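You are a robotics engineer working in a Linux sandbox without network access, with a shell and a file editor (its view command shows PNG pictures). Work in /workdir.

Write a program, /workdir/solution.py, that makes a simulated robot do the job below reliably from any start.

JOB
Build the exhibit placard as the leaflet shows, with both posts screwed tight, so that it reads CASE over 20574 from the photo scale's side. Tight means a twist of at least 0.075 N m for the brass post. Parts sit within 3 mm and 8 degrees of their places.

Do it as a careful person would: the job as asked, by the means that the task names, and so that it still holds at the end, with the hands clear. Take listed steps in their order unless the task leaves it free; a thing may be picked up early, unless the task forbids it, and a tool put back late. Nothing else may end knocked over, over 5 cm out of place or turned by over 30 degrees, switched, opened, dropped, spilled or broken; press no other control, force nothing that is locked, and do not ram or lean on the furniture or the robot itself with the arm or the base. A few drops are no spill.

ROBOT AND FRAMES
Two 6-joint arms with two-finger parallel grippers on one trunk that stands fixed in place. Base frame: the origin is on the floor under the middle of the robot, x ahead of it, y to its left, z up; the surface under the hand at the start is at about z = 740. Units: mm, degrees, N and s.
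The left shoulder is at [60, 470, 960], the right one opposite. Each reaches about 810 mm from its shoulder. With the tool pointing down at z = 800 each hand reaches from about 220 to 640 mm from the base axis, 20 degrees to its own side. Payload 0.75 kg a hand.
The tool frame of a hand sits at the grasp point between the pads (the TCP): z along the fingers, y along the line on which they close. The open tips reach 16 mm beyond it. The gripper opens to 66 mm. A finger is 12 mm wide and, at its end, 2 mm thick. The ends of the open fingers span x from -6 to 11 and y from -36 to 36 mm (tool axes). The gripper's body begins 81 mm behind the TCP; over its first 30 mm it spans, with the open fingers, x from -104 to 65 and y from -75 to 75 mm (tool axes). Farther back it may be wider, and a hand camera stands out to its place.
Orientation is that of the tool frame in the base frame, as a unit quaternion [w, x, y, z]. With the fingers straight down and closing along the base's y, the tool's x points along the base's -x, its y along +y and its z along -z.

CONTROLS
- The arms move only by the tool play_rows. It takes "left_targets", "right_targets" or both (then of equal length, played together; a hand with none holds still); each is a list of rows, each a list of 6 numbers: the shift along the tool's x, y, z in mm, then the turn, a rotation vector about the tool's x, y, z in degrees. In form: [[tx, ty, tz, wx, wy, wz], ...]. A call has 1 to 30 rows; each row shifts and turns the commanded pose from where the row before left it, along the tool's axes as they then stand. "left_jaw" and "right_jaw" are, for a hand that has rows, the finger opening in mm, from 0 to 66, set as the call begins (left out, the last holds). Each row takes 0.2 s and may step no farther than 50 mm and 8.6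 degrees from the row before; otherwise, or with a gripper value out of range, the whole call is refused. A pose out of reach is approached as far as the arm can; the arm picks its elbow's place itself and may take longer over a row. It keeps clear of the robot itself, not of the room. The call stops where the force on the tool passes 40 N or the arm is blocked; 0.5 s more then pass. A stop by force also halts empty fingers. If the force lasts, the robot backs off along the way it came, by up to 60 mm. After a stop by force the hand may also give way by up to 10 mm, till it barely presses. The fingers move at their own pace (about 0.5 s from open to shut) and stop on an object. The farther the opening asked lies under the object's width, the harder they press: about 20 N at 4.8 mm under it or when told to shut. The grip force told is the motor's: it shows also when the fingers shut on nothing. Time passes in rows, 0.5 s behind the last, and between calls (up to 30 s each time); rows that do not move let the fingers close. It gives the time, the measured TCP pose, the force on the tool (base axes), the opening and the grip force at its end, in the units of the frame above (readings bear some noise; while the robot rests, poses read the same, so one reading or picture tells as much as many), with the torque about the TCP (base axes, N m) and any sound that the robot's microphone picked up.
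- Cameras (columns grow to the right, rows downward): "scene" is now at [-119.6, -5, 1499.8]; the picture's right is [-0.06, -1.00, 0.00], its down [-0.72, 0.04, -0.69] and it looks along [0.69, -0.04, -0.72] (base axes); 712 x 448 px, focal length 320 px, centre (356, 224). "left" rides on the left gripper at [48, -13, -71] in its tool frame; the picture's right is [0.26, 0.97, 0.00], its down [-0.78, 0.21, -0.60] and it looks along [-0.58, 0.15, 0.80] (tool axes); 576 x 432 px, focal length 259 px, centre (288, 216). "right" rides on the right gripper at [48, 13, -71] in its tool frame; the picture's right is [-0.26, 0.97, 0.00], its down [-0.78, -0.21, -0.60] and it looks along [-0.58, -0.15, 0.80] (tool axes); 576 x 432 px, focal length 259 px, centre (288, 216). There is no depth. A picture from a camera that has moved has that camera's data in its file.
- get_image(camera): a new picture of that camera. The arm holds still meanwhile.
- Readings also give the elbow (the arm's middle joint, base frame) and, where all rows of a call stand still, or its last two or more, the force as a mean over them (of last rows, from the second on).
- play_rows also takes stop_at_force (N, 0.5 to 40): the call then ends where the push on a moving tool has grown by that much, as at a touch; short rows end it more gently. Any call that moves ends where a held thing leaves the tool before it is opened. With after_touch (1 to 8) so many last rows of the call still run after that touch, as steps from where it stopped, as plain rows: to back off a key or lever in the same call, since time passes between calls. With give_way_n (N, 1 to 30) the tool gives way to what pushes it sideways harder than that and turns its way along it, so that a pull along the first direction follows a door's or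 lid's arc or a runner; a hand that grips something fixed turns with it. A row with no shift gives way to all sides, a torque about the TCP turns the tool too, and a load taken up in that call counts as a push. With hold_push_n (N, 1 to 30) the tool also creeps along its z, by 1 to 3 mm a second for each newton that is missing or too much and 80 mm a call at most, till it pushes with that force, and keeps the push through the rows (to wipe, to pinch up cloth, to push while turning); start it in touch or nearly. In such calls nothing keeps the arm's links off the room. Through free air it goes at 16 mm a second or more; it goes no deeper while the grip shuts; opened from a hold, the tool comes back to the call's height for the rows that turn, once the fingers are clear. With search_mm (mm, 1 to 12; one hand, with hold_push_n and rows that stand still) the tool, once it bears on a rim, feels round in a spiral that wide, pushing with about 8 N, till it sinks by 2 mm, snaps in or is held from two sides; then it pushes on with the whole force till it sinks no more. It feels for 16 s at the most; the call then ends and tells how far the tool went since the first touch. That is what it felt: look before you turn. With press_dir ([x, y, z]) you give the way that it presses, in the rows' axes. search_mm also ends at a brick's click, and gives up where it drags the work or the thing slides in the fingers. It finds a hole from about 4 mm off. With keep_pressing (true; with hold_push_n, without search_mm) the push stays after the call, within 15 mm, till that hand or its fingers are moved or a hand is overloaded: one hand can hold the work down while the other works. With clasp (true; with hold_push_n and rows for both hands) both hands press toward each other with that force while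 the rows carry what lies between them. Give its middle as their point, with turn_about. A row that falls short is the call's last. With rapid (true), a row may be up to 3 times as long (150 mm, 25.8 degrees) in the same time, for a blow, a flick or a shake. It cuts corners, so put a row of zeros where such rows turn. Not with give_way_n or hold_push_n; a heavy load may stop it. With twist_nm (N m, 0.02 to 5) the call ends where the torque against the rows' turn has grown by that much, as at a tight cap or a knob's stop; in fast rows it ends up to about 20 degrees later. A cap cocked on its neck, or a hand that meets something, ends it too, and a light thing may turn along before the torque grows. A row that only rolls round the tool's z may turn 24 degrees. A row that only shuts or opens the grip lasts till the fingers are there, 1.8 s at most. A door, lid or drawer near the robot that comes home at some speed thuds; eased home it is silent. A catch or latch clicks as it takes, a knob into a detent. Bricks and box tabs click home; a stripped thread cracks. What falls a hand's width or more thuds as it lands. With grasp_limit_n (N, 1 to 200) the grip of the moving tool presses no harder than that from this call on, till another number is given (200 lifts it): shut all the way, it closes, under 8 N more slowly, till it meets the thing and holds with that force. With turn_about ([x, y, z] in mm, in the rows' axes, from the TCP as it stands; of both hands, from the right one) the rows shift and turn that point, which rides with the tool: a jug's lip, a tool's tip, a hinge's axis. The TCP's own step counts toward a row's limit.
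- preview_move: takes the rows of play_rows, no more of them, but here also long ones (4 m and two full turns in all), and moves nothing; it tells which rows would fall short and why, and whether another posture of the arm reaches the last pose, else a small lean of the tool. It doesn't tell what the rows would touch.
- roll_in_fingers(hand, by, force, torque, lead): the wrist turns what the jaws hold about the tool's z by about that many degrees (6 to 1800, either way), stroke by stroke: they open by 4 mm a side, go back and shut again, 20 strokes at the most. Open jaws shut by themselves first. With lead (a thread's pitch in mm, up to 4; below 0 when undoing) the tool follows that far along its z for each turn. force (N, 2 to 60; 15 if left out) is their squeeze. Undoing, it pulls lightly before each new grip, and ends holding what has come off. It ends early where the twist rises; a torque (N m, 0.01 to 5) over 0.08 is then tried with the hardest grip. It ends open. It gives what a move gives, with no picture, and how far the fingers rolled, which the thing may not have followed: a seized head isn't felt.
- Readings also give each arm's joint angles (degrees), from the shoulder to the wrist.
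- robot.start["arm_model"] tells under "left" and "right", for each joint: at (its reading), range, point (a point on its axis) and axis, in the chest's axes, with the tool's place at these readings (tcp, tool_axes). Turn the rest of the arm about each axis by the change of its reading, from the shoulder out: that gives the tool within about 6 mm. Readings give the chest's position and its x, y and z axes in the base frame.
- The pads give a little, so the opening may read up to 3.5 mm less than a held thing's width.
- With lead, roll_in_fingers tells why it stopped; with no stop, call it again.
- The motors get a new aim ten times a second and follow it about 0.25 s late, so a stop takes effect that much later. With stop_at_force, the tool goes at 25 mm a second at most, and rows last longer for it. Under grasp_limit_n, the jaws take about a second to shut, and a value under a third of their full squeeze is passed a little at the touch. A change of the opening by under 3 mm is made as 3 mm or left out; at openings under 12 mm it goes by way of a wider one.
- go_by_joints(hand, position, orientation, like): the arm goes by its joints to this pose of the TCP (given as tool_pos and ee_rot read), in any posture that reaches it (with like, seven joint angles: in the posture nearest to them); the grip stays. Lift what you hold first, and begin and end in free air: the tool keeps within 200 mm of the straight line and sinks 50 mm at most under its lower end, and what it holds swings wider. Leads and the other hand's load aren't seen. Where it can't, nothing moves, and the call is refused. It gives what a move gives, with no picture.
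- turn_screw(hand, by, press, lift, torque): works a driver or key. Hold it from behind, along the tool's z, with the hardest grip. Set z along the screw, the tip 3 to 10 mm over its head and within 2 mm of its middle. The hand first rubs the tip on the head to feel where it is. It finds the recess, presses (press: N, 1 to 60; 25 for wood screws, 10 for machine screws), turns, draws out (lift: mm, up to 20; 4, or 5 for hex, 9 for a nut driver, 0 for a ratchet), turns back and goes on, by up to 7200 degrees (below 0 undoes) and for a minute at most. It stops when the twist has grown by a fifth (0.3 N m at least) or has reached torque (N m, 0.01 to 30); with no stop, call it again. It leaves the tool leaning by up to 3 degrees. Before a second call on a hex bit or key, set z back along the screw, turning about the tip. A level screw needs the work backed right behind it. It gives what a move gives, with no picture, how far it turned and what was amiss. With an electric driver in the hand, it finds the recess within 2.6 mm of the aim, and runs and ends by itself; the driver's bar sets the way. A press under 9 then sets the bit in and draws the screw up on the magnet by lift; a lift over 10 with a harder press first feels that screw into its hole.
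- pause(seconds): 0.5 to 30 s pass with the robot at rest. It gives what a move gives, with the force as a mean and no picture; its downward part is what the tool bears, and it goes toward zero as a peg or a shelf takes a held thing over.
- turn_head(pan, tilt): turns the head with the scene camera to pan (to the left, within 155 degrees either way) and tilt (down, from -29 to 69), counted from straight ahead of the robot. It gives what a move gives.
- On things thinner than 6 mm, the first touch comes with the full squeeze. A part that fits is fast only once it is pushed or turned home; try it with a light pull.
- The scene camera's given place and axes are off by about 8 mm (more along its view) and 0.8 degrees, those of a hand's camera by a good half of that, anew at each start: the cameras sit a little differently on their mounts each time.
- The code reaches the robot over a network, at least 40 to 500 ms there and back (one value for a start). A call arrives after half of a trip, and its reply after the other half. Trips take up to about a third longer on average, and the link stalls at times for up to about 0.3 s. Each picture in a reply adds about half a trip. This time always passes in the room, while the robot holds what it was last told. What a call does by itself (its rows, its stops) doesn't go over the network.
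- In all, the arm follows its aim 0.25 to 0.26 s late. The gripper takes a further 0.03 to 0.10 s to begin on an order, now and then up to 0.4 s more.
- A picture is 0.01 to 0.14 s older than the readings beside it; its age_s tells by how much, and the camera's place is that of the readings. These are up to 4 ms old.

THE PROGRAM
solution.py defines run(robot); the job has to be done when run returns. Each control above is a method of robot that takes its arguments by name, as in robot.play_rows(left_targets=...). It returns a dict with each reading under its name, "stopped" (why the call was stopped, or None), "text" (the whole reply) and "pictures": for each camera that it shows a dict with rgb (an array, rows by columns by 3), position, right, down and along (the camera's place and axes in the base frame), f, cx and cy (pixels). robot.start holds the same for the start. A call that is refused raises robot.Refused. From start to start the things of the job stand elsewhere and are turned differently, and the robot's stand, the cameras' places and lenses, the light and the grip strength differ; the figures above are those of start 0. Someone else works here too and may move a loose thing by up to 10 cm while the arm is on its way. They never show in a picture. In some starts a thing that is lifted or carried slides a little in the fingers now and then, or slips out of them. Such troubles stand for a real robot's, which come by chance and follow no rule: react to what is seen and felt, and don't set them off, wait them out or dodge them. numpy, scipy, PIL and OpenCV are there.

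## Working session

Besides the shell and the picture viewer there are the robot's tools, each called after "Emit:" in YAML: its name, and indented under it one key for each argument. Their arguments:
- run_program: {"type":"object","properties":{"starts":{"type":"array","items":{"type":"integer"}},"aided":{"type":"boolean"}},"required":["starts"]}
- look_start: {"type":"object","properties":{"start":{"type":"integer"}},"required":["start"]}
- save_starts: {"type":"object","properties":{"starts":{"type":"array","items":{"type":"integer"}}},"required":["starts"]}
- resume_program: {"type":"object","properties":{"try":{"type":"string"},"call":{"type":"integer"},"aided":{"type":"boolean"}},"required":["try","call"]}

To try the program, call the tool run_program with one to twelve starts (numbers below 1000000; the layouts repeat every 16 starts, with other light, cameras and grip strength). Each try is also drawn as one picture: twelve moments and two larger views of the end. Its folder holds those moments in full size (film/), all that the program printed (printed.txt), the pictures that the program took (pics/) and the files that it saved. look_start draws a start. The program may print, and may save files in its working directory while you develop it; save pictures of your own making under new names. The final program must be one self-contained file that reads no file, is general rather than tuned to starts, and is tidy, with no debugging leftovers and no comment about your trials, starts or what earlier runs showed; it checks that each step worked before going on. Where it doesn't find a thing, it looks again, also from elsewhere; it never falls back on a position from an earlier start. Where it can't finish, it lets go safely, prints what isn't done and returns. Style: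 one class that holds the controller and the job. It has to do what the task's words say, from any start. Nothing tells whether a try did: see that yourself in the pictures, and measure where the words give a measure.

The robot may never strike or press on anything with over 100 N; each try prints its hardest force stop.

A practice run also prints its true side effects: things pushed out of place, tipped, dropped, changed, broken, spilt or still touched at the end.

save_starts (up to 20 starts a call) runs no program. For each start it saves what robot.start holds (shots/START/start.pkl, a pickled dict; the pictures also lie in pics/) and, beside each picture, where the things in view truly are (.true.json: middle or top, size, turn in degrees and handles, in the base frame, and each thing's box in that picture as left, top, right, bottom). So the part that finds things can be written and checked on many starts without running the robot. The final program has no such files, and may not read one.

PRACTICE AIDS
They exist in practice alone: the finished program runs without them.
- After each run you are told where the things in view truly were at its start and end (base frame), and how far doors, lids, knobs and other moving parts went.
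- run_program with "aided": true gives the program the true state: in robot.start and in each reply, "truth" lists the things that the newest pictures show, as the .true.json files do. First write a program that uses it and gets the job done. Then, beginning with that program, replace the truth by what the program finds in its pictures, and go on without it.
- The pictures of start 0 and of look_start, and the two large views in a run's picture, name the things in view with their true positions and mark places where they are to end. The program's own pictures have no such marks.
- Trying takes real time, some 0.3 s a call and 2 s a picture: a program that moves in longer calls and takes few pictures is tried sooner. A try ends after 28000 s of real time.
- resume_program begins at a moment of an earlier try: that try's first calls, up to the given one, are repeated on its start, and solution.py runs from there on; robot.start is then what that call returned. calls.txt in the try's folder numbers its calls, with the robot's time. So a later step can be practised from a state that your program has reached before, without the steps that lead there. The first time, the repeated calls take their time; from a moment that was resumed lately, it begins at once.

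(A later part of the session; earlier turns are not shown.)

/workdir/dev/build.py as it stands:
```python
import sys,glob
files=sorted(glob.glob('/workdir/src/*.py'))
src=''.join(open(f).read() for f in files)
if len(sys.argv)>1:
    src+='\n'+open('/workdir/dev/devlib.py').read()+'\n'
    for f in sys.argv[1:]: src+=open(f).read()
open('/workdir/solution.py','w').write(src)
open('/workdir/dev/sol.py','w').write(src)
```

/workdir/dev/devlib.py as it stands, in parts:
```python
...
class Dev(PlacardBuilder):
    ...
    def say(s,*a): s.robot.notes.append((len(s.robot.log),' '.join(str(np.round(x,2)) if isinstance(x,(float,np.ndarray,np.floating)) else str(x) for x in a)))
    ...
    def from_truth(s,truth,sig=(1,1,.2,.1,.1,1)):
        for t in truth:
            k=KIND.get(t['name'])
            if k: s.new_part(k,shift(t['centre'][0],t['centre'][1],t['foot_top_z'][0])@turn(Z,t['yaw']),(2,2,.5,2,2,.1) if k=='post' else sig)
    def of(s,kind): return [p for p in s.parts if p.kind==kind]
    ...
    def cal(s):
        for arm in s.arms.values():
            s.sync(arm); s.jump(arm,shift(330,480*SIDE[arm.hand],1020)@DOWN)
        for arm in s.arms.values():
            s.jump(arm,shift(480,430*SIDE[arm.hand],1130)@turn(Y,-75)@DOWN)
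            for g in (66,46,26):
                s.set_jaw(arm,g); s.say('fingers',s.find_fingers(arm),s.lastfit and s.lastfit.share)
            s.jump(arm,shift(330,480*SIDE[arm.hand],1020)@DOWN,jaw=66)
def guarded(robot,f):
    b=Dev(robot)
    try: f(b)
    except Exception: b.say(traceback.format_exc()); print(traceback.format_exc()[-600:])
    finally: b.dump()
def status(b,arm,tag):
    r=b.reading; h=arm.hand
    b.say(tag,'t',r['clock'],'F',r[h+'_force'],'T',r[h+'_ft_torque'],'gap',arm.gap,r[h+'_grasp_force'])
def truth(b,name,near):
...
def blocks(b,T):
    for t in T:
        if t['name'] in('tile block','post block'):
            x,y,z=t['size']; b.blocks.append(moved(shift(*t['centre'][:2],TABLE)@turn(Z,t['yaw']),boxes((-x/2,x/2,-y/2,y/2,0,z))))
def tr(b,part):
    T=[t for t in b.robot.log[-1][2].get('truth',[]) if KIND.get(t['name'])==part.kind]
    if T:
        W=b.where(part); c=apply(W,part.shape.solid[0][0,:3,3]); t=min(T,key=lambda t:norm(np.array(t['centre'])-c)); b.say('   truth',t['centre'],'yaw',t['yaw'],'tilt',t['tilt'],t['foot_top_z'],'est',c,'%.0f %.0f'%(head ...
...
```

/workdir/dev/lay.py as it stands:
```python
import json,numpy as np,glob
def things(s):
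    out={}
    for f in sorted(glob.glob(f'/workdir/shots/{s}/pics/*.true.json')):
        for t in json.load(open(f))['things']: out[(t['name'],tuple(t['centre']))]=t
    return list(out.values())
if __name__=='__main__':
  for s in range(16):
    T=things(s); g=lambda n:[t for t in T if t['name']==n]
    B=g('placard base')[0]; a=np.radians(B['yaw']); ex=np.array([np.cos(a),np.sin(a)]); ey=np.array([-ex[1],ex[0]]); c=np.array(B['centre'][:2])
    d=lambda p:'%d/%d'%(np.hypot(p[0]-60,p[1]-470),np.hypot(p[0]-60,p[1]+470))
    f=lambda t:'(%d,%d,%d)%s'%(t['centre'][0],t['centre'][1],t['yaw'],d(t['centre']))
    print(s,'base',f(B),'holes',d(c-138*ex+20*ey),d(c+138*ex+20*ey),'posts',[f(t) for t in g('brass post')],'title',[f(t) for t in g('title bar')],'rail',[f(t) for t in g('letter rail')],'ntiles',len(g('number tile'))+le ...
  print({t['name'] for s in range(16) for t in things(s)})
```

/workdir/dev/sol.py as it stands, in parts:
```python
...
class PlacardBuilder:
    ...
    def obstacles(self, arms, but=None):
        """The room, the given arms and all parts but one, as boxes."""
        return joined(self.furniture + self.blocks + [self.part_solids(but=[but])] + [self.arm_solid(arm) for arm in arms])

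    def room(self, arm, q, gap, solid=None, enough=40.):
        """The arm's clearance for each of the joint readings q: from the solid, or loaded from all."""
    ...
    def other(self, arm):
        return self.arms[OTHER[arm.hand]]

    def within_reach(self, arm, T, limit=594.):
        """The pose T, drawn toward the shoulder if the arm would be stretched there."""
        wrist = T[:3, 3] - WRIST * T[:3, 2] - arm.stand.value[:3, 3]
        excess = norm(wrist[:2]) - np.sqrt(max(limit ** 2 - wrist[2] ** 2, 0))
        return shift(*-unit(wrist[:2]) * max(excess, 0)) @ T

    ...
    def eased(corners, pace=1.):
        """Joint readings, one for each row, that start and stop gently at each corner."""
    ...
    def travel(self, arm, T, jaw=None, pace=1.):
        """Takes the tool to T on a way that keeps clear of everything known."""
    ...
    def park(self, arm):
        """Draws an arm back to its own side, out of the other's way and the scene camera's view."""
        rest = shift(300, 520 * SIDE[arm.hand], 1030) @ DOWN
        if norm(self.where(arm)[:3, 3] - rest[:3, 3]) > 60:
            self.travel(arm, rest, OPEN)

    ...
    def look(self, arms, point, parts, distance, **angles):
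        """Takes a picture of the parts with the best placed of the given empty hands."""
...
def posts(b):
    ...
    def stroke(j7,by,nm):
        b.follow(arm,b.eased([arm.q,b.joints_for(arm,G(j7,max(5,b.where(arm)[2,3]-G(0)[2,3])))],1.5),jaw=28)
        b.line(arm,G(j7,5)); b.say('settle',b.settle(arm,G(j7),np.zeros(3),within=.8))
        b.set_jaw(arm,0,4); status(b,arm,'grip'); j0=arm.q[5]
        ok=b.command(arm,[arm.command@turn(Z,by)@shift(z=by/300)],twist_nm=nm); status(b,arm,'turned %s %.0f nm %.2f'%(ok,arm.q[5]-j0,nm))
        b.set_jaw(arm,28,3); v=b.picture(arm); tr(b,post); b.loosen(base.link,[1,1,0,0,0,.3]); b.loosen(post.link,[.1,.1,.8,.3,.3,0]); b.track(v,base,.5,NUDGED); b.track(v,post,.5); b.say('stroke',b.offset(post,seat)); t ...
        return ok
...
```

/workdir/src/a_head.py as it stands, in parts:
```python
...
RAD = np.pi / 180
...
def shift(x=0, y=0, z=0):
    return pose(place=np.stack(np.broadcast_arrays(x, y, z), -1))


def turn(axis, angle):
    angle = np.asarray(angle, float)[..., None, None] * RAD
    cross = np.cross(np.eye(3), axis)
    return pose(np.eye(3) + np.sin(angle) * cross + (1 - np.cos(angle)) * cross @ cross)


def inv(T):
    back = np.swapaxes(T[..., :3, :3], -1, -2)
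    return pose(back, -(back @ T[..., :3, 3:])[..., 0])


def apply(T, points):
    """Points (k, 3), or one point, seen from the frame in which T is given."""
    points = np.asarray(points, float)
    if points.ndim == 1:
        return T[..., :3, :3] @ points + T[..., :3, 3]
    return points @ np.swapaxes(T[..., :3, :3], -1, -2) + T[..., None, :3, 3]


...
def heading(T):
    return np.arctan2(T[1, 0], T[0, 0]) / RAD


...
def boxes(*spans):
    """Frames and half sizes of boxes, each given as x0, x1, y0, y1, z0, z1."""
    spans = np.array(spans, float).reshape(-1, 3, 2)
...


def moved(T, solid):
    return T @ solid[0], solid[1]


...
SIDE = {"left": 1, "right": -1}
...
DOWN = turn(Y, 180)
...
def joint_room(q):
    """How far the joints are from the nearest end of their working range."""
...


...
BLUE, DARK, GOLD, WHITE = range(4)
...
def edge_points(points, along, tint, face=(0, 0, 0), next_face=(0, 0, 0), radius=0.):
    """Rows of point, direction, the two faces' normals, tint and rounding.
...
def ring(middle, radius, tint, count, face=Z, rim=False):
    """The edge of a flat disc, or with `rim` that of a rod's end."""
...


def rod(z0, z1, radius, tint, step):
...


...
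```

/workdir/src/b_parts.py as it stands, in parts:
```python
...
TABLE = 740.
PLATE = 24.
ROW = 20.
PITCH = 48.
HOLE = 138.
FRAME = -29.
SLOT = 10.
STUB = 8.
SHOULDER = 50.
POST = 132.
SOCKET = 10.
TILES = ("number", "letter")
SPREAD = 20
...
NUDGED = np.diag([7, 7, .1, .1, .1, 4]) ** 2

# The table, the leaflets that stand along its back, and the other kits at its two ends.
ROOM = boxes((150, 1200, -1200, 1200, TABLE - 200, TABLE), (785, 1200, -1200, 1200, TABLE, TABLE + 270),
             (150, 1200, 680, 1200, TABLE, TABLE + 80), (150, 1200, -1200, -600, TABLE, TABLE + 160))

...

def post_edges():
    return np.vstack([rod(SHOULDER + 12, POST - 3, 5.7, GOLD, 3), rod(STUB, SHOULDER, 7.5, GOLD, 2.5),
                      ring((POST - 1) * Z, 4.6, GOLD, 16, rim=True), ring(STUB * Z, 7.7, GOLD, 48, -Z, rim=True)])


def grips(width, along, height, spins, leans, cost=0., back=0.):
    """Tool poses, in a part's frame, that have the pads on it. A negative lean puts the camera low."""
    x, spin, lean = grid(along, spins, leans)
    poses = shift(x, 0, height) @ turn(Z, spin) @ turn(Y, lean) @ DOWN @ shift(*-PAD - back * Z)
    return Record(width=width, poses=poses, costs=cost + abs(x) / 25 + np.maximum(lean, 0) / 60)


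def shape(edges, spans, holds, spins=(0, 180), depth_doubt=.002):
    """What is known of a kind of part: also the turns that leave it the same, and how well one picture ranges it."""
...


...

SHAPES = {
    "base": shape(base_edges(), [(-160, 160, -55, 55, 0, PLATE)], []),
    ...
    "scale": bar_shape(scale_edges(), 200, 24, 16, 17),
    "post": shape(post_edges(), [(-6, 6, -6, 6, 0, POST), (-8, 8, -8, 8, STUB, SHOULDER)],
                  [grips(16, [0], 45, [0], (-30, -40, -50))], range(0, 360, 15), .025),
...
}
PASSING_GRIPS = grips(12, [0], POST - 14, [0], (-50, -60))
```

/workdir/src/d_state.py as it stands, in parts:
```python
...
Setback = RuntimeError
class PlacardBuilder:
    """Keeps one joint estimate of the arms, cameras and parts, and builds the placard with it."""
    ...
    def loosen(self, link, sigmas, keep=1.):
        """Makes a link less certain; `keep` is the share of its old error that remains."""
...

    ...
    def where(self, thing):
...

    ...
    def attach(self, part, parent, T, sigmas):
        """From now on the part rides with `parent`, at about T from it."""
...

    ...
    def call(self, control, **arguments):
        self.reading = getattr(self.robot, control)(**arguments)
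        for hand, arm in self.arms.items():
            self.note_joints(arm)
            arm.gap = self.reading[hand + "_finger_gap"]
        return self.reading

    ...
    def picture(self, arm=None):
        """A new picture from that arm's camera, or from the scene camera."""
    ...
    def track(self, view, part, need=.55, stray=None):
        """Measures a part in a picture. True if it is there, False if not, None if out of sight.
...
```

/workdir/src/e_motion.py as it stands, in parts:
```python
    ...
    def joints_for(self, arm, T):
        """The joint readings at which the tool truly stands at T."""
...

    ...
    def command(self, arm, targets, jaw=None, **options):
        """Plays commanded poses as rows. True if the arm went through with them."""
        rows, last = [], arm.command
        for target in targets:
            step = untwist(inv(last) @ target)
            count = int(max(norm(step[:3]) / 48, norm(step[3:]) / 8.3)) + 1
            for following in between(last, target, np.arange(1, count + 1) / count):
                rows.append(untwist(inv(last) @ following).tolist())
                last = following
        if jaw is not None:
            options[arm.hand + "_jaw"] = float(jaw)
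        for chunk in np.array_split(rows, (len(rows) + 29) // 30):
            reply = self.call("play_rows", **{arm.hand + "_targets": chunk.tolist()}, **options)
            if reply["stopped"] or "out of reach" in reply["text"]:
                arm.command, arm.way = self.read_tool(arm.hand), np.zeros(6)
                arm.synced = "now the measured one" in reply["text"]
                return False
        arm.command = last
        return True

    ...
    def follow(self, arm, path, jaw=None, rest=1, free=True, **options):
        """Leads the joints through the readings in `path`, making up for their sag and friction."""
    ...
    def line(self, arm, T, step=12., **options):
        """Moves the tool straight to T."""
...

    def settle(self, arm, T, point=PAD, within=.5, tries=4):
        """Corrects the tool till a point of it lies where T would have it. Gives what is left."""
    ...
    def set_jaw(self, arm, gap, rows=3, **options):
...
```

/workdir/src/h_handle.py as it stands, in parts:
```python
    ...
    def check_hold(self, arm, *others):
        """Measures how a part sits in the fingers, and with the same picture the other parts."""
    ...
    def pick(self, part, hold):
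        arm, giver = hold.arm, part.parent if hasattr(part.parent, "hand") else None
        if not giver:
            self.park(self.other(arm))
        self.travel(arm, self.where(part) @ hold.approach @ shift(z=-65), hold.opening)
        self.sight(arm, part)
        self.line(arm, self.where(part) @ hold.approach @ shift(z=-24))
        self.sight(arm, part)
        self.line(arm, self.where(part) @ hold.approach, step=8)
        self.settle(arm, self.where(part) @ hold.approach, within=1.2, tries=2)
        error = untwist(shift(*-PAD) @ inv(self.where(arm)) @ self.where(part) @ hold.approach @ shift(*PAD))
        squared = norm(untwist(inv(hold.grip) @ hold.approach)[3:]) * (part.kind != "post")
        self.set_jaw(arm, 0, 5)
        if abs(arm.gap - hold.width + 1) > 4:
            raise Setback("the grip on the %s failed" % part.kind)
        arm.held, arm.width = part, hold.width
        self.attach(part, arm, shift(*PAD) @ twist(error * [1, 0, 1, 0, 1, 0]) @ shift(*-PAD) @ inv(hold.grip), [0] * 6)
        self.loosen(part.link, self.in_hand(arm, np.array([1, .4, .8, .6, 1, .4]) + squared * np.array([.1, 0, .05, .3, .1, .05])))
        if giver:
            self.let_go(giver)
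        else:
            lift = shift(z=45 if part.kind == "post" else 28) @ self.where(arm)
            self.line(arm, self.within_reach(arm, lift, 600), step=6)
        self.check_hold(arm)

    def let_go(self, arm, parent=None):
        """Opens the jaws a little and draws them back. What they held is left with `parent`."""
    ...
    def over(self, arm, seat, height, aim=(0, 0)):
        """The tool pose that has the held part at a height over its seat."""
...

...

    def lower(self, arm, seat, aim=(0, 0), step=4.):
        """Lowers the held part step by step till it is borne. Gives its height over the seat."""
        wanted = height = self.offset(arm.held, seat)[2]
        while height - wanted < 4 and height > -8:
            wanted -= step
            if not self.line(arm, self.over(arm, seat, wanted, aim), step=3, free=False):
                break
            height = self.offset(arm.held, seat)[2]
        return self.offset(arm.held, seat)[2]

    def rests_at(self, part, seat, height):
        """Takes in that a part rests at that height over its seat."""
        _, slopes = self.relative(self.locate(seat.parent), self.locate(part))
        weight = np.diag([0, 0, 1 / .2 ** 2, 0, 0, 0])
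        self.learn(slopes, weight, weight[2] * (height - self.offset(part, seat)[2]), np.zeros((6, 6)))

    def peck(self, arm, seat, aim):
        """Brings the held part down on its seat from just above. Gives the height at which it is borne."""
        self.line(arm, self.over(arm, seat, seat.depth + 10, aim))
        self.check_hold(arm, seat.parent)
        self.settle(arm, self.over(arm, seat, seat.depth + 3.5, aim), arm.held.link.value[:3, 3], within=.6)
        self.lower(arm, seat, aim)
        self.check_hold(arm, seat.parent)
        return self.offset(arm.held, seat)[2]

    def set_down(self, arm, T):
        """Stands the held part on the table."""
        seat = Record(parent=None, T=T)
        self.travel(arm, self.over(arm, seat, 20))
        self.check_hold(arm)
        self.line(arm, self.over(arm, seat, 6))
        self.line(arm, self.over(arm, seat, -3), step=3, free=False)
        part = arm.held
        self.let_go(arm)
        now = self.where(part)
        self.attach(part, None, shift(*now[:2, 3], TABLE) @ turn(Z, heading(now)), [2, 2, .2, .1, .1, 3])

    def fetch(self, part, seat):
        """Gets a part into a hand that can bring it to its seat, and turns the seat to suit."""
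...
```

View /workdir/v/a.png

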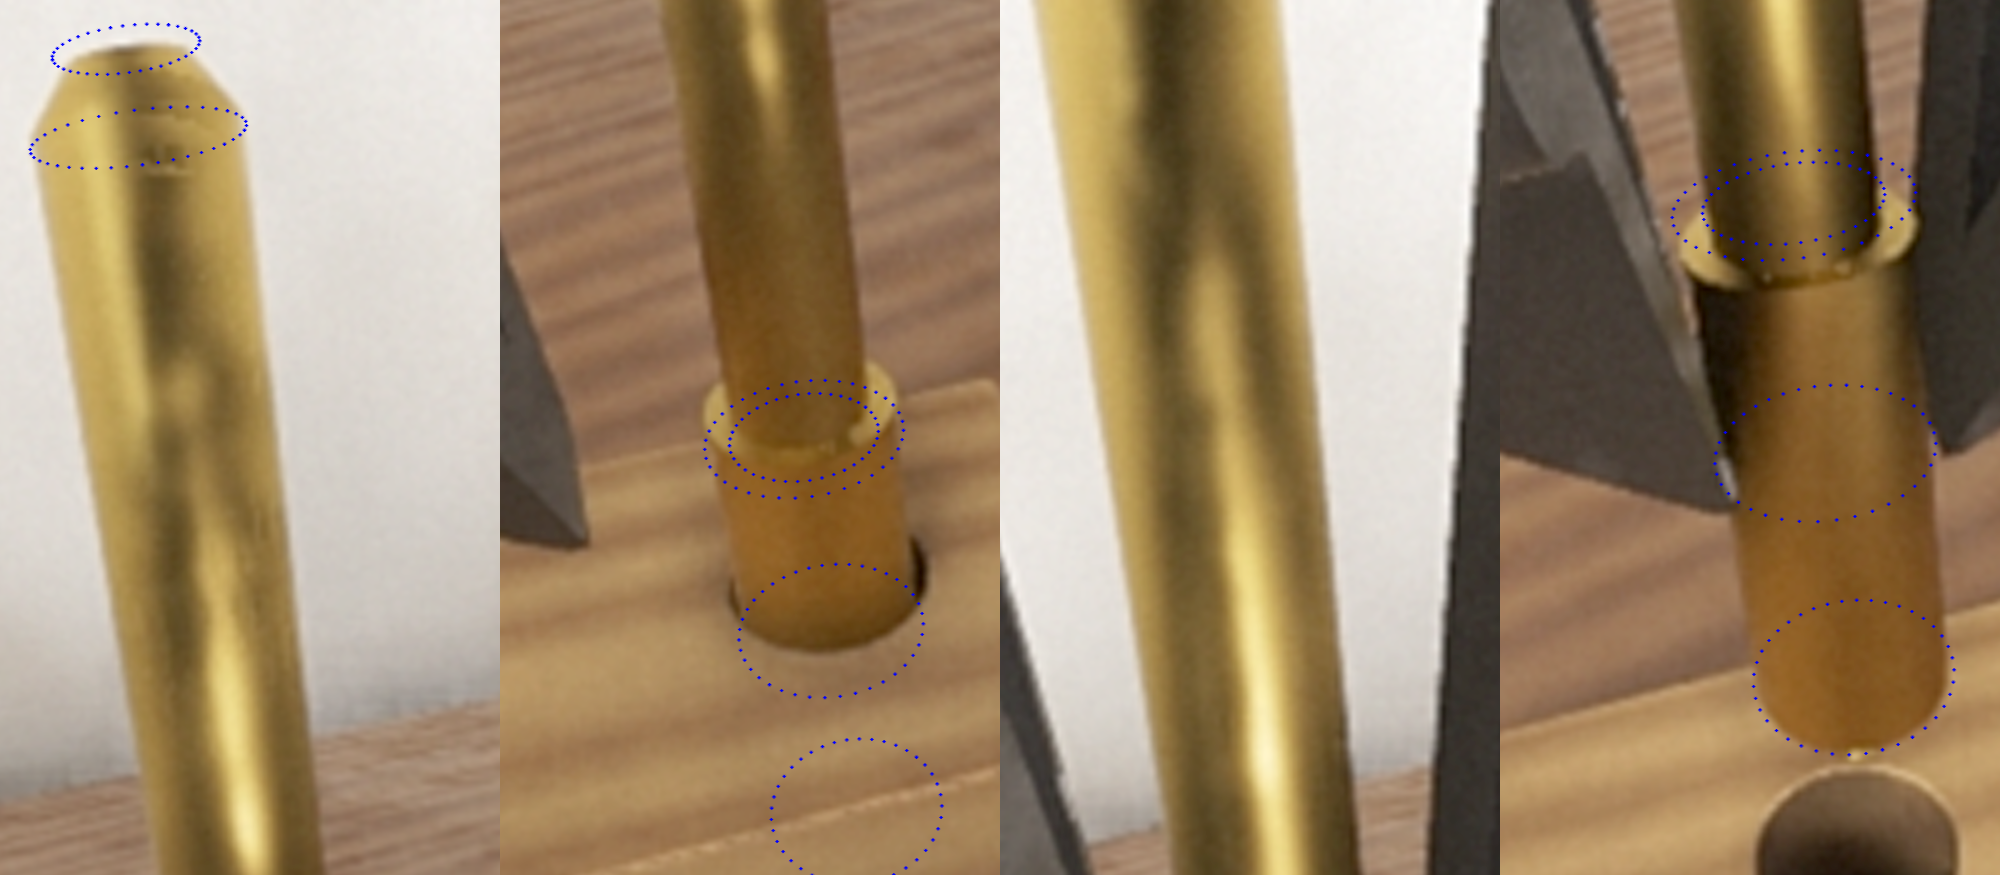

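```bash
cd /workdir && python3 - <<'E'
import re
p='src/b_parts.py'; s=open(p).read()
s=s.replace("SLOT = 10.","SLOT = 12.").replace("SHOULDER = 50.","SHOULDER = 48.").replace("SOCKET = 10.","THREAD = 4.\nSOCKET = 24.\nSTORED = 30.")
s=s.replace('''# The table, the leaflets that stand along its back, and the other kits at its two ends.
ROOM = boxes((150, 1200, -1200, 1200, TABLE - 200, TABLE), (785, 1200, -1200, 1200, TABLE, TABLE + 270),
             (150, 1200, 680, 1200, TABLE, TABLE + 80), (150, 1200, -1200, -600, TABLE, TABLE + 160))''',
'''# The table, the leaflets that stand along its back, the other kits at its two ends, and the robot's trunk.
ROOM = boxes((150, 1200, -1200, 1200, TABLE - 200, TABLE), (785, 1200, -1200, 1200, TABLE, TABLE + 270),
             (150, 1200, 680, 1200, TABLE, TABLE + 80), (150, 1200, -1200, -600, TABLE, TABLE + 160),
             (-200, 140, -560, 560, 0, 910), (-200, 40, -100, 100, 910, 1600))''')
a=s.index("def post_edges"); b=s.index("def grips")
s=s[:a]+'''def post_edges(foot):
    """The edges of a post that shows from the height `foot` up."""
    shoulder = ring(SHOULDER * Z, 7.9, DARK, 24, rim=True)
    shoulder = edge_points(shoulder[:, :3], -shoulder[:, 3:6], DARK, shoulder[:, 9:12])
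    return np.vstack([rod(SHOULDER + 8, POST - 5, 5.6, GOLD, 3), rod(foot, SHOULDER, 7.7, GOLD, 2.5), shoulder,
                      ring(POST * Z, 3.6, GOLD, 14, rim=True), ring(foot * Z, 7.8, GOLD, 40, -Z, rim=True)])


'''+s[b:]
s=s.replace('''SHAPES = {''','''def post_shape(foot):
    holds = [grips(16, [0], 44, [0], (-30, -40, -50)), grips(16, [0], 38, [0], (-50, -60), cost=2, back=7)]
    spans = [(-6, 6, -6, 6, 0, POST), (-8, 8, -8, 8, STUB, SHOULDER)]
    return shape(post_edges(foot), spans, holds, range(0, 360, 15), .025)


SHAPES = {''')
a=s.index('    "post": shape('); b=s.index('    "number"')
s=s[:a]+'    "post": post_shape(STUB),\n'+s[b:]
s=s.replace('PASSING_GRIPS = grips(12,','STORED_POST = post_shape(STORED)\nPASSING_GRIPS = grips(11,')
open(p,'w').write(s)

p='src/h_handle.py'; s=open(p).read()
s=s.replace('''        arm.held, arm.width = part, hold.width
''','''        arm.held, arm.width, part.shape = part, hold.width, SHAPES[part.kind]
''')
a=s.index("    def lower("); b=s.index("    def rests_at")
s=s[:a]+'''    def height(self, part, seat):
        """How far the higher end of a part is above its seat."""
        offset = self.offset(part, seat)
        return offset[2] + abs(offset[4]) * RAD * part.shape.solid[1][0, 0] * .9

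    def lower(self, arm, seat, aim, level, step=4.):
        """Lowers the held part step by step till it is borne, or down to a height over its seat."""
        wanted = height = self.offset(arm.held, seat)[2]
        while height - wanted < 4 and wanted > level:
            wanted -= step
            if not self.line(arm, self.over(arm, seat, wanted, aim), step=3, free=False):
                break
            height = self.offset(arm.held, seat)[2]

'''+s[b:]
a=s.index("        self.lower(arm, seat, aim)\n"); b=s.index("    def set_down")
s=s[:a]+'''        for level in [*np.arange(seat.depth - 10, 8, -24), -12]:
            self.lower(arm, seat, aim, level)
            self.check_hold(arm, seat.parent)
            if self.height(arm.held, seat) > level + 5:
                break
        return self.height(arm.held, seat)

'''+s[b:]
open(p,'w').write(s)
E
cat > src/j_steps.py <<'E'

    # ------------------------------------------------------------ the steps

    def insert(self, arm, seat):
        """Puts the held part into its seat, trying afresh whenever it lands on the rim."""
        part = arm.held
        self.travel(arm, self.over(arm, seat, seat.depth + 28))
        self.check_hold(arm, seat.parent)
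        part.strayed = True
        for attempt in range(12):
            if part.kind == "post" and part.strayed:
                # One picture ranges a post poorly; standing it beside its hole gives its true height.
                part.strayed = False
                self.peck(arm, seat, (0, -8))
                self.rests_at(part, seat, seat.depth)
            if self.peck(arm, seat, self.rng.normal(size=2) * min(attempt // 2, 3) * .3) < min(seat.depth / 2, 3.5):
                return
        self.line(arm, self.over(arm, seat, seat.depth + 20))
        raise Setback("the %s doesn't go into its place" % part.kind)

    def put(self, part, seat):
        """Fetches a part and leaves it in its seat."""
        arm = self.fetch(part, seat)
        self.insert(arm, seat)
        self.let_go(arm, seat.parent)
        self.track(self.picture(arm), part, .5)

    def plan_stroke(self, seat):
        """The arm, and its tool poses from the seat, for the longest stroke round a post with the least lean."""
        angles, around = np.arange(0, 720, 8), self.obstacles([], but=seat.part)
        for lean in (0, 4, 7, 10, 13, 16):
            options = []
            for arm, sign in itertools.product(self.arms.values(), (1, -1)):
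                tools = shift(z=82) @ turn(Z, -angles) @ turn(Y, sign * lean) @ DOWN
                q = self.joints_for(arm, self.where(seat.parent) @ seat.T @ tools)
                good = (joint_room(q) > 0) & (self.room(arm, q, 28, around, 10.) > 4)
                good[1:] &= abs(np.diff(q[:, 5])) < 90
                runs = np.split(np.arange(len(angles)), np.flatnonzero(~good))
                options += [(arm, tools[run[1:]]) for run in runs]
            arm, tools = max(options, key=lambda option: len(option[1]))
            if len(tools) > 9:
                return arm, tools
        raise Setback("the post's top is out of reach")

    def wind(self, arm, seat, tools, torque):
        """One stroke of the fingers round a post. Gives the angle turned, and whether the torque ended it."""
        start = self.where(seat.parent) @ seat.T @ tools[0]
        self.line(arm, start, step=30)
        self.settle(arm, start, np.zeros(3), within=.9, tries=3)
        self.set_jaw(arm, 0, 4)
        if not 7 < arm.gap < 14:
            raise Setback("the fingers missed the post")
        before = inv(self.where(arm))
        done = self.command(arm, list(arm.command @ inv(tools[0]) @ tools[1:]), twist_nm=torque)
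        turned = heading(before @ self.where(arm)) % 360
        self.set_jaw(arm, 28, 3)
        self.follow(arm, self.eased([arm.q, self.joints_for(arm, start)], 1.5), free=False)
        return turned * (turned < 350), not done

    def screw(self, seat):
        """Screws an entered post home."""
        arm, tools = self.plan_stroke(seat)
        self.park(self.other(arm))
        self.travel(arm, self.within_reach(arm, self.where(seat.parent) @ seat.T @ shift(z=72) @ tools[0]), 40)
        self.track(self.picture(arm), seat.parent, stray=NUDGED)
        total = 0
        for _ in range(40):
            turned, stopped = self.wind(arm, seat, tools, .05)
            total += turned
            if stopped and total > 1000 or total > 2200:
                break
        for torque in (.07, .09, .11, .14):
            self.wind(arm, seat, tools[:5], torque)
        self.line(arm, self.within_reach(arm, shift(z=72) @ self.where(arm)))
        self.attach(seat.part, seat.parent, seat.T @ shift(z=-THREAD), [.2, .2, 1, .3, .3, .1])
E
cat > dev/e10.py <<'E'
def _wind(s,arm,seat,tools,torque):
    n=len(s.robot.log); r=PlacardBuilder.wind(s,arm,seat,tools,torque); h=arm.hand
    calls=[c for c in s.robot.log[n:] if c[0]=='play_rows']; i=[k for k,c in enumerate(calls) if 'twist_nm' in c[1]]
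    s.say('WIND n',len(tools),'nm',torque,r,'tz',[c[2][h+'_ft_torque'][2] for c in calls[i[0]-1:]],'F',[c[2][h+'_force'] for c in calls[i[0]-1:i[-1]+1]],'grip',calls[i[0]][2][h+'_grasp_force'],calls[i[0]-1][2][h+'_finger_gap'],calls[i[-1]][2][h+'_finger_gap'])
    v=s.picture(arm); s.loosen(seat.parent.link,[.5,.5,0,0,0,.2]); s.track(v,seat.parent,stray=NUDGED); tr(s,seat.part); tr(s,seat.parent)
    return r
Dev.wind=_wind
def _peck(s,arm,seat,aim):
    s.hov=None; h=PlacardBuilder.peck(s,arm,seat,aim); tr(s,arm.held); s.say('PECK',arm.held.kind,'%.1f'%h,'aim',np.array(aim,float),'hover',s.hov[:3],'felt',s.felt[:3],'seen',s.offset(arm.held,seat),'F',arm.force); return h
def _lower(s,arm,seat,*a,**k):
    if s.hov is None: s.hov=s.offset(arm.held,seat)
    PlacardBuilder.lower(s,arm,seat,*a,**k); s.felt=s.offset(arm.held,seat)
Dev.peck=_peck; Dev.lower=_lower
def exp(b):
    b.from_truth(b.robot.start['truth']); blocks(b,[t for t in b.robot.start['truth'] if t['name']!='post block']); b.cal()
    base=b.of('base')[0]; P=b.of('post')
    for p in P: p.shape=STORED_POST
    A,B=[b.where(p)[:3,3] for p in P]; b.blocks.append(moved(shift(*(A+B)[:2]/2,TABLE)@turn(Z,np.degrees(np.arctan2(*(A-B)[1::-1]))),boxes((-50,50,-22,22,0,36))))
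    for arm in b.arms.values():
        b.park(b.other(arm))
        for k,(d,x) in enumerate((((260,320),0),((180,240),-90*SIDE[arm.hand]))):
            b.track(b.look([arm],apply(b.where(base),[x,0,20]),[base],d),base)
    v=b.look([b.arms['right']],(A+B)/2+70*Z,P,(150,200),elevation=(30,55))
    for p in P: b.track(v,p,.5)
    S=lambda part,p,x,y,z,d:Record(part=part,parent=p,T=shift(x,y,z),depth=d)
    for post,s in zip(sorted(P,key=lambda p:-b.where(p)[1,3]),(-1,1)):
        seat=S(post,base,s*HOLE,ROW,PLATE-THREAD,THREAD); b.put(post,seat); tr(b,post); b.say('PUT',b.offset(post,seat)); b.screw(seat)
    def tiles(kind,parent,y,z):
        T=sorted(b.of(kind),key=lambda p:b.where(p)[0,3])
        for i,tile in enumerate(T):
            seat=S(tile,parent,PITCH*(i-(len(T)-1)/2),y,z-SLOT,SLOT); b.put(tile,seat); tr(b,tile); b.say('PUT',b.offset(tile,seat))
    rail=b.of('rail')[0]; seat=S(rail,base,0,ROW,PLATE+SHOULDER-STUB,POST-SHOULDER); b.put(rail,seat); tr(b,rail); b.say('PUT',b.offset(rail,seat))
    title=b.of('title')[0]; seat=S(title,base,0,ROW,PLATE+POST-STUB-SOCKET,SOCKET); b.put(title,seat); tr(b,title); b.say('PUT',b.offset(title,seat))
def run(robot): guarded(robot,exp)
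E
python3 dev/build.py dev/e10.py && python3 -c "
import sys; sys.path.insert(0,'dev'); import sol" && python3 dev/lay.py | cut -c1-230
```

```text
0 base (445,-22,-96)624/590 holes 550/718 742/497 posts ['(495,-272,-105)860/477', '(479,-330,-105)903/441'] title ['(580,-52,-94)736/667'] rail ['(303,-11,-103)538/519'] ntiles 9 far 641
1 base (474,52,-87)588/666 holes 509/786 708/585 posts ['(634,-183,-92)869/641', '(633,-243,-92)914/616'] title ['(565,70,-90)644/739'] rail ['(322,24,-95)517/559'] ntiles 9 far 732
2 base (445,65,-91)558/659 holes 487/786 676/565 posts ['(484,-211,-76)802/496', '(498,-269,-76)859/481'] title ['(574,-262,-96)894/554'] rail ['(350,91,-88)477/631'] ntiles 9 far 705
3 base (439,-28,-89)625/582 holes 535/702 751/503 posts ['(602,-285,-64)929/572', '(628,-339,-64)988/582'] title ['(581,-40,89)729/675'] rail ['(310,-50,-104)576/488'] ntiles 9 far 690
4 base (527,56,-92)624/703 holes 564/825 733/618 posts ['(468,-231,-84)811/472', '(474,-290,-84)865/451'] title ['(631,130,-90)664/828'] rail ['(337,47,-89)505/586'] ntiles 9 far 660
5 base (454,48,-90)577/650 holes 502/775 696/561 posts ['(587,-166,-74)825/608', '(604,-224,-74)881/597'] title ['(569,62,-100)652/736'] rail ['(340,70,-90)488/608'] ntiles 9 far 687
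6 base (443,-56,-84)650/563 holes 548/676 781/501 posts ['(406,-330,-77)871/373', '(420,-389,-77)931/369'] title ['(606,-189,103)855/614'] rail ['(299,-38,-95)561/493'] ntiles 9 far 648
7 base (448,-9,-94)616/602 holes 540/728 735/512 posts ['(445,-335,-57)892/407', '(478,-385,-57)951/426'] title ['(559,-10,-91)692/678'] rail ['(292,-18,-99)540/508'] ntiles 9 far 697
8 base (418,63,-81)542/642 holes 445/760 671/565 posts ['(502,-220,-100)819/507', '(492,-280,-100)865/471'] title ['(613,-69,-88)772/683'] rail ['(290,-44,-92)563/484'] ntiles 9 far 614
9 base (459,-38,-89)645/588 holes 556/706 770/514 posts ['(569,-314,-57)934/532', '(601,-364,-57)994/551'] title ['(615,-53,88)762/694'] rail ['(307,-120,-79)639/428'] ntiles 9 far 601
10 base (496,85,-88)581/705 holes 514/827 696/621 posts ['(530,-144,-86)773/571', '(535,-204,-86)824/544'] title ['(637,-137,-86)837/666'] rail ['(374,-3,-92)567/562'] ntiles 9 far 673
11 base (436,19,-92)587/616 holes 509/743 707/525 posts ['(547,-232,-78)854/542', '(559,-291,-78)910/530'] title ['(556,33,84)661/706'] rail ['(340,20,-90)530/564'] ntiles 9 far 685
12 base (438,-40,-89)634/572 holes 542/692 761/495 posts ['(454,-302,-91)866/428', '(453,-362,-91)920/407'] title ['(559,-68,-82)733/640'] rail ['(341,-33,-89)576/519'] ntiles 9 far 573
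13 base (432,-36,-87)628/571 holes 531/690 756/497 posts ['(557,-271,-98)892/535', '(549,-330,-98)937/508'] title ['(585,-59,-94)745/666'] rail ['(340,-30,-90)573/521'] ntiles 9 far 653
14 base (429,-71,-91)654/543 holes 562/664 781/466 posts ['(477,-328,-87)900/440', '(480,-388,-87)955/427'] title ['(521,-77,-88)715/605'] rail ['(261,-108,-76)611/414'] ntiles 9 far 683
15 base (459,-105,-95)699/540 holes 615/660 821/465 posts ['(527,-317,-102)915/491', '(515,-376,-102)960/464'] title ['(582,-96,91)769/642'] rail ['(339,-91,-84)626/470'] ntiles 9 far 675
{'brass post', 'title bar', 'letter rail', 'placard base', 'letter tile', 'number tile', 'post block', 'photo scale', 'tile block'}
```

Emit:
run_program:
  starts: [0,2,7,8,15,10]
  aided: true

```text
start 0: the program ran to its end; ended at 843 s after 494 calls; force stops 0; side effects: ep rail is still touched; picture: runs/016_start0/film.png
truly, at the start (base frame, mm): placard base middle [445.0, -22.0, 754.0], turned -96.0 degrees; number tile middle [310.0, 300.0, 765.0], turned 176.0 degrees; number tile middle [594.0, 287.0, 765.0], turned -42.0 degrees; number tile middle [314.0, 466.0, 765.0], turned 105.0 degrees; number tile middle [318.0, 374.0, 765.0], turned -73.0 degrees; number tile middle [330.0, 169.0, 765.0], turned -6.0 degrees; letter tile middle [443.0, 495.0, 765.0], turned 0.0 degrees; letter tile middle [634.0, 401.0, 765.0], turned 60.0 degrees; letter tile middle [659.0, 241.0, 765.0], turned 106.0 degrees; letter tile middle [632.0, 195.0, 765.0], turned -178.0 degrees; letter rail middle [303.0, -11.0, 749.0], turned -103.0 degrees; title bar middle [580.0, -52.0, 758.0], turned -94.0 degrees; photo scale middle [366.0, -392.0, 748.0], turned 109.0 degrees; brass post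 middle [495.0, -272.0, 812.0], turned -105.0 degrees; brass post middle [479.0, -330.0, 812.0], turned -105.0 degrees; tile block middle [450.0, 315.0, 748.0], turned -90.0 degrees
truly, at the end (base frame, mm): placard base middle [447.0, -22.0, 754.0], turned -98.0 degrees; number tile middle [310.0, 300.0, 765.0], turned 176.0 degrees; number tile middle [594.0, 287.0, 765.0], turned -42.0 degrees; number tile middle [314.0, 466.0, 765.0], turned 105.0 degrees; number tile middle [318.0, 374.0, 765.0], turned -73.0 degrees; number tile middle [330.0, 169.0, 765.0], turned -6.0 degrees; letter tile middle [443.0, 495.0, 765.0], turned 0.0 degrees; letter tile middle [634.0, 401.0, 765.0], turned 60.0 degrees; letter tile middle [659.0, 241.0, 765.0], turned 106.0 degrees; letter tile middle [632.0, 195.0, 765.0], turned -178.0 degrees; letter rail middle [465.0, -24.0, 916.0], turned -98.0 degrees; title bar middle [580.0, -52.0, 758.0], turned -94.0 degrees; photo scale middle [366.0, -392.0, 748.0], turned 109.0 degrees; brass post middle [486.0, 112.0, 822.0], turned 33.0 degrees; brass post middle [448.0, -161.0, 822.0], turned -60.0 degrees; post block middle [489.0, -302.0, 758.0], turned -105.0 degrees
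on.py", line 1282, in guarded
    try: f(b)
         ~^^^
  File "solution.py", line 1336, in exp
    rail=b.of('rail')[0]; seat=S(rail,base,0,ROW,PLATE+SHOULDER-STUB,POST-SHOULDER); b.put(rail,seat); tr(b,rail); b.say('PUT',b.offset(rail,seat))
                                                                                     ~~~~~^^^^^^^^^^^
  File "solution.py", line 1172, in put
    self.insert(arm, seat)
    ~~~~~~~~~~~^^^^^^^^^^^
  File "solution.py", line 1167, in insert
    raise Setback("the %s doesn't go into its place" % part.kind)
RuntimeError: the rail doesn't go into its place

start 2: the program ran to its end; ended at 747 s after 395 calls; force stops 0; side effects: ep rail is still touched; picture: runs/016_start2/film.png
truly, at the start (base frame, mm): placard base middle [445.0, 65.0, 754.0], turned -91.0 degrees; number tile middle [594.0, 108.0, 765.0], turned -163.0 degrees; number tile middle [601.0, 478.0, 765.0], turned -16.0 degrees; number tile middle [276.0, 171.0, 765.0], turned 44.0 degrees; number tile middle [495.0, 511.0, 765.0], turned -161.0 degrees; number tile middle [606.0, 24.0, 765.0], turned -68.0 degrees; letter tile middle [638.0, 213.0, 765.0], turned -166.0 degrees; letter tile middle [289.0, 380.0, 765.0], turned 108.0 degrees; letter tile middle [293.0, 253.0, 765.0], turned 137.0 degrees; letter tile middle [573.0, 283.0, 765.0], turned 133.0 degrees; letter rail middle [350.0, 91.0, 749.0], turned -88.0 degrees; title bar middle [574.0, -262.0, 758.0], turned -96.0 degrees; photo scale middle [329.0, -257.0, 748.0], turned -59.0 degrees; brass post middle [484.0, -211.0, 812.0], turned -76.0 degrees; brass post middle [498.0, -269.0, 812.0], turned -76.0 degrees; tile block middle [450.0, 365.0, 748.0], turned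 -90.0 degrees
truly, at the end (base frame, mm): placard base middle [442.0, 64.0, 754.0], turned -92.0 degrees; number tile middle [594.0, 108.0, 765.0], turned -163.0 degrees; number tile middle [601.0, 478.0, 765.0], turned -16.0 degrees; number tile middle [276.0, 171.0, 765.0], turned 44.0 degrees; number tile middle [495.0, 511.0, 765.0], turned -161.0 degrees; number tile middle [606.0, 24.0, 765.0], turned -68.0 degrees; letter tile middle [638.0, 213.0, 765.0], turned -166.0 degrees; letter tile middle [289.0, 380.0, 765.0], turned 108.0 degrees; letter tile middle [293.0, 253.0, 765.0], turned 137.0 degrees; letter tile middle [573.0, 283.0, 765.0], turned 133.0 degrees; letter rail middle [464.0, 61.0, 924.0], turned 88.0 degrees; title bar middle [574.0, -262.0, 758.0], turned -96.0 degrees; photo scale middle [329.0, -257.0, 748.0], turned -59.0 degrees; brass post middle [467.0, 201.0, 822.0], turned 73.0 degrees; brass post middle [457.0, -74.0, 822.0], turned 59.0 degrees; powder jar middle [365.0, -505.0, 763.0], turned -90.0 degrees
on.py", line 1282, in guarded
    try: f(b)
         ~^^^
  File "solution.py", line 1336, in exp
    rail=b.of('rail')[0]; seat=S(rail,base,0,ROW,PLATE+SHOULDER-STUB,POST-SHOULDER); b.put(rail,seat); tr(b,rail); b.say('PUT',b.offset(rail,seat))
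                                                                                     ~~~~~^^^^^^^^^^^
  File "solution.py", line 1172, in put
    self.insert(arm, seat)
    ~~~~~~~~~~~^^^^^^^^^^^
  File "solution.py", line 1167, in insert
    raise Setback("the %s doesn't go into its place" % part.kind)
RuntimeError: the rail doesn't go into its place

start 7: the program ran to its end; ended at 509 s after 298 calls; force stops 0; side effects: ep post1 is still touched; picture: runs/016_start7/film.png
truly, at the start (base frame, mm): placard base middle [448.0, -9.0, 754.0], turned -94.0 degrees; number tile middle [298.0, 254.0, 765.0], turned -172.0 degrees; number tile middle [596.0, 232.0, 765.0], turned 149.0 degrees; number tile middle [629.0, 370.0, 765.0], turned -73.0 degrees; number tile middle [300.0, 351.0, 765.0], turned -132.0 degrees; number tile middle [618.0, 148.0, 765.0], turned 159.0 degrees; letter tile middle [499.0, 416.0, 765.0], turned 36.0 degrees; letter tile middle [572.0, 293.0, 765.0], turned -49.0 degrees; letter tile middle [297.0, 192.0, 765.0], turned 167.0 degrees; letter tile middle [628.0, 65.0, 765.0], turned 83.0 degrees; letter rail middle [292.0, -18.0, 749.0], turned -99.0 degrees; title bar middle [559.0, -10.0, 758.0], turned -91.0 degrees; photo scale middle [323.0, -325.0, 748.0], turned 120.0 degrees; brass post middle [445.0, -335.0, 812.0], turned -57.0 degrees; brass post middle [478.0, -385.0, 812.0], turned -57.0 degrees; tile block middle [450.0, 265.0, 748.0], turned -90.0 degrees
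truly, at the end (base frame, mm): placard base middle [446.0, -8.0, 754.0], turned -93.0 degrees; number tile middle [298.0, 254.0, 765.0], turned -172.0 degrees; number tile middle [596.0, 232.0, 765.0], turned 149.0 degrees; number tile middle [629.0, 370.0, 765.0], turned -73.0 degrees; number tile middle [300.0, 351.0, 765.0], turned -132.0 degrees; number tile middle [618.0, 148.0, 765.0], turned 159.0 degrees; letter tile middle [499.0, 416.0, 765.0], turned 36.0 degrees; letter tile middle [572.0, 293.0, 765.0], turned -49.0 degrees; letter tile middle [297.0, 192.0, 765.0], turned 167.0 degrees; letter tile middle [628.0, 65.0, 765.0], turned 83.0 degrees; letter rail middle [292.0, -18.0, 749.0], turned -99.0 degrees; title bar middle [559.0, -10.0, 758.0], turned -91.0 degrees; photo scale middle [323.0, -325.0, 748.0], turned 120.0 degrees; brass post middle [474.0, 129.0, 822.0], turned 155.0 degrees; brass post middle [459.0, -144.0, 849.0], turned 13.0 degrees; post block middle [461.0, -358.0, 758.0], turned -57.0 degrees
aceback (most recent call last):
  File "solution.py", line 1282, in guarded
    try: f(b)
         ~^^^
  File "solution.py", line 1331, in exp
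    seat=S(post,base,s*HOLE,ROW,PLATE-THREAD,THREAD); b.put(post,seat); tr(b,post); b.say('PUT',b.offset(post,seat)); b.screw(seat)
                                                      ~~~~~^^^^^^^^^^^
  File "solution.py", line 1172, in put
    self.insert(arm, seat)
    ~~~~~~~~~~~^^^^^^^^^^^
  File "solution.py", line 1167, in insert
    raise Setback("the %s doesn't go into its place" % part.kind)
RuntimeError: the post doesn't go into its place

start 8: the program ran to its end; ended at 716 s after 387 calls; force stops 0; side effects: ep rail is still touched; picture: runs/016_start8/film.png
truly, at the start (base frame, mm): placard base middle [418.0, 63.0, 754.0], turned -81.0 degrees; number tile middle [318.0, 456.0, 765.0], turned 128.0 degrees; number tile middle [563.0, 141.0, 765.0], turned -23.0 degrees; number tile middle [591.0, 332.0, 765.0], turned -155.0 degrees; number tile middle [291.0, 268.0, 765.0], turned -101.0 degrees; number tile middle [320.0, 330.0, 765.0], turned -92.0 degrees; letter tile middle [671.0, 406.0, 765.0], turned 177.0 degrees; letter tile middle [580.0, 387.0, 765.0], turned -139.0 degrees; letter tile middle [497.0, 501.0, 765.0], turned 24.0 degrees; letter tile middle [613.0, 216.0, 765.0], turned -177.0 degrees; letter rail middle [290.0, -44.0, 749.0], turned -92.0 degrees; title bar middle [613.0, -69.0, 758.0], turned -88.0 degrees; photo scale middle [401.0, -314.0, 748.0], turned -84.0 degrees; brass post middle [502.0, -220.0, 812.0], turned -100.0 degrees; brass post middle [492.0, -280.0, 812.0], turned -100.0 degrees; tile block middle [450.0, 365.0, 748.0], turned -90.0 degrees
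truly, at the end (base frame, mm): placard base middle [415.0, 63.0, 754.0], turned -80.0 degrees; number tile middle [318.0, 456.0, 765.0], turned 128.0 degrees; number tile middle [563.0, 141.0, 765.0], turned -23.0 degrees; number tile middle [591.0, 332.0, 765.0], turned -155.0 degrees; number tile middle [291.0, 268.0, 765.0], turned -101.0 degrees; number tile middle [320.0, 330.0, 765.0], turned -92.0 degrees; letter tile middle [671.0, 406.0, 765.0], turned 177.0 degrees; letter tile middle [580.0, 387.0, 765.0], turned -139.0 degrees; letter tile middle [497.0, 501.0, 765.0], turned 24.0 degrees; letter tile middle [613.0, 216.0, 765.0], turned -177.0 degrees; letter rail middle [438.0, 64.0, 921.0], turned -80.0 degrees; title bar middle [613.0, -69.0, 758.0], turned -88.0 degrees; photo scale middle [401.0, -314.0, 748.0], turned -84.0 degrees; brass post middle [411.0, 202.0, 822.0], turned 39.0 degrees; brass post middle [458.0, -70.0, 822.0], turned -67.0 degrees; powder jar middle [365.0, -505.0, 763.0], turned -90.0 degrees
on.py", line 1282, in guarded
    try: f(b)
         ~^^^
  File "solution.py", line 1336, in exp
    rail=b.of('rail')[0]; seat=S(rail,base,0,ROW,PLATE+SHOULDER-STUB,POST-SHOULDER); b.put(rail,seat); tr(b,rail); b.say('PUT',b.offset(rail,seat))
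                                                                                     ~~~~~^^^^^^^^^^^
  File "solution.py", line 1172, in put
    self.insert(arm, seat)
    ~~~~~~~~~~~^^^^^^^^^^^
  File "solution.py", line 1167, in insert
    raise Setback("the %s doesn't go into its place" % part.kind)
RuntimeError: the rail doesn't go into its place

start 15: the program ran to its end; ended at 865 s after 430 calls; force stops 0; side effects: none; picture: runs/016_start15/film.png
truly, at the start (base frame, mm): placard base middle [459.0, -105.0, 754.0], turned -95.0 degrees; number tile middle [529.0, 93.0, 765.0], turned 23.0 degrees; number tile middle [330.0, 250.0, 765.0], turned -163.0 degrees; number tile middle [473.0, 359.0, 765.0], turned -118.0 degrees; number tile middle [294.0, 157.0, 765.0], turned -121.0 degrees; number tile middle [512.0, 157.0, 772.0], turned -90.0 degrees; letter tile middle [376.0, 418.0, 765.0], turned 74.0 degrees; letter tile middle [263.0, 230.0, 765.0], turned 88.0 degrees; letter tile middle [683.0, 209.0, 765.0], turned -167.0 degrees; letter tile middle [571.0, 337.0, 765.0], turned -7.0 degrees; letter rail middle [339.0, -91.0, 749.0], turned -84.0 degrees; title bar middle [582.0, -96.0, 758.0], turned 91.0 degrees; photo scale middle [377.0, -442.0, 748.0], turned -3.0 degrees; brass post middle [527.0, -317.0, 812.0], turned -102.0 degrees; brass post middle [515.0, -376.0, 812.0], turned -102.0 degrees; tile block middle [450.0, 215.0, 748.0], turned -90.0 degrees
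truly, at the end (base frame, mm): placard base middle [433.0, -98.0, 754.0], turned -86.0 degrees; number tile middle [529.0, 93.0, 765.0], turned 23.0 degrees; number tile middle [330.0, 250.0, 765.0], turned -163.0 degrees; number tile middle [473.0, 359.0, 765.0], turned -118.0 degrees; number tile middle [294.0, 157.0, 765.0], turned -121.0 degrees; number tile middle [512.0, 157.0, 772.0], turned -90.0 degrees; letter tile middle [376.0, 418.0, 765.0], turned 74.0 degrees; letter tile middle [263.0, 230.0, 765.0], turned 88.0 degrees; letter tile middle [683.0, 209.0, 765.0], turned -167.0 degrees; letter tile middle [571.0, 337.0, 765.0], turned -7.0 degrees; letter rail middle [453.0, -97.0, 815.0], turned -86.0 degrees; title bar middle [453.0, -96.0, 884.0], turned 94.0 degrees; photo scale middle [377.0, -442.0, 748.0], turned -3.0 degrees; brass post middle [444.0, 41.0, 822.0], turned -38.0 degrees; brass post middle [462.0, -234.0, 822.0], turned 169.0 degrees; post block middle [522.0, -351.0, 758.0], turned -101.0 degrees

start 10: the program ran to its end; ended at 1012 s after 646 calls; force stops 0; side effects: none; picture: runs/016_start10/film.png
truly, at the start (base frame, mm): placard base middle [496.0, 85.0, 754.0], turned -88.0 degrees; number tile middle [354.0, 235.0, 765.0], turned -158.0 degrees; number tile middle [638.0, 422.0, 765.0], turned 15.0 degrees; number tile middle [305.0, 417.0, 765.0], turned -33.0 degrees; number tile middle [577.0, 322.0, 765.0], turned -38.0 degrees; number tile middle [578.0, 441.0, 765.0], turned 105.0 degrees; letter tile middle [294.0, 243.0, 765.0], turned 153.0 degrees; letter tile middle [633.0, 327.0, 765.0], turned -98.0 degrees; letter tile middle [628.0, 234.0, 765.0], turned -21.0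 degrees; letter tile middle [608.0, 79.0, 765.0], turned 81.0 degrees; letter rail middle [374.0, -3.0, 749.0], turned -92.0 degrees; title bar middle [637.0, -137.0, 758.0], turned -86.0 degrees; photo scale middle [400.0, -270.0, 748.0], turned -135.0 degrees; brass post middle [530.0, -144.0, 812.0], turned -86.0 degrees; brass post middle [535.0, -204.0, 812.0], turned -86.0 degrees; tile block middle [450.0, 365.0, 748.0], turned -90.0 degrees
truly, at the end (base frame, mm): placard base middle [482.0, 80.0, 754.0], turned -94.0 degrees; number tile middle [354.0, 235.0, 765.0], turned -158.0 degrees; number tile middle [638.0, 422.0, 765.0], turned 15.0 degrees; number tile middle [305.0, 417.0, 765.0], turned -33.0 degrees; number tile middle [577.0, 322.0, 765.0], turned -38.0 degrees; number tile middle [578.0, 441.0, 765.0], turned 105.0 degrees; letter tile middle [294.0, 243.0, 765.0], turned 153.0 degrees; letter tile middle [633.0, 327.0, 765.0], turned -98.0 degrees; letter tile middle [608.0, 79.0, 765.0], turned 81.0 degrees; letter rail middle [502.0, 79.0, 815.0], turned -94.0 degrees; title bar middle [502.0, 78.0, 884.0], turned -94.0 degrees; photo scale middle [400.0, -270.0, 748.0], turned -135.0 degrees; brass post middle [511.0, 216.0, 822.0], turned -10.0 degrees; brass post middle [494.0, -59.0, 822.0], turned -93.0 degrees; powder jar middle [365.0, -505.0, 763.0], turned -90.0 degrees; powder jar middle [365.0, -580.0, 763.0], turned -90.0 degrees
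```

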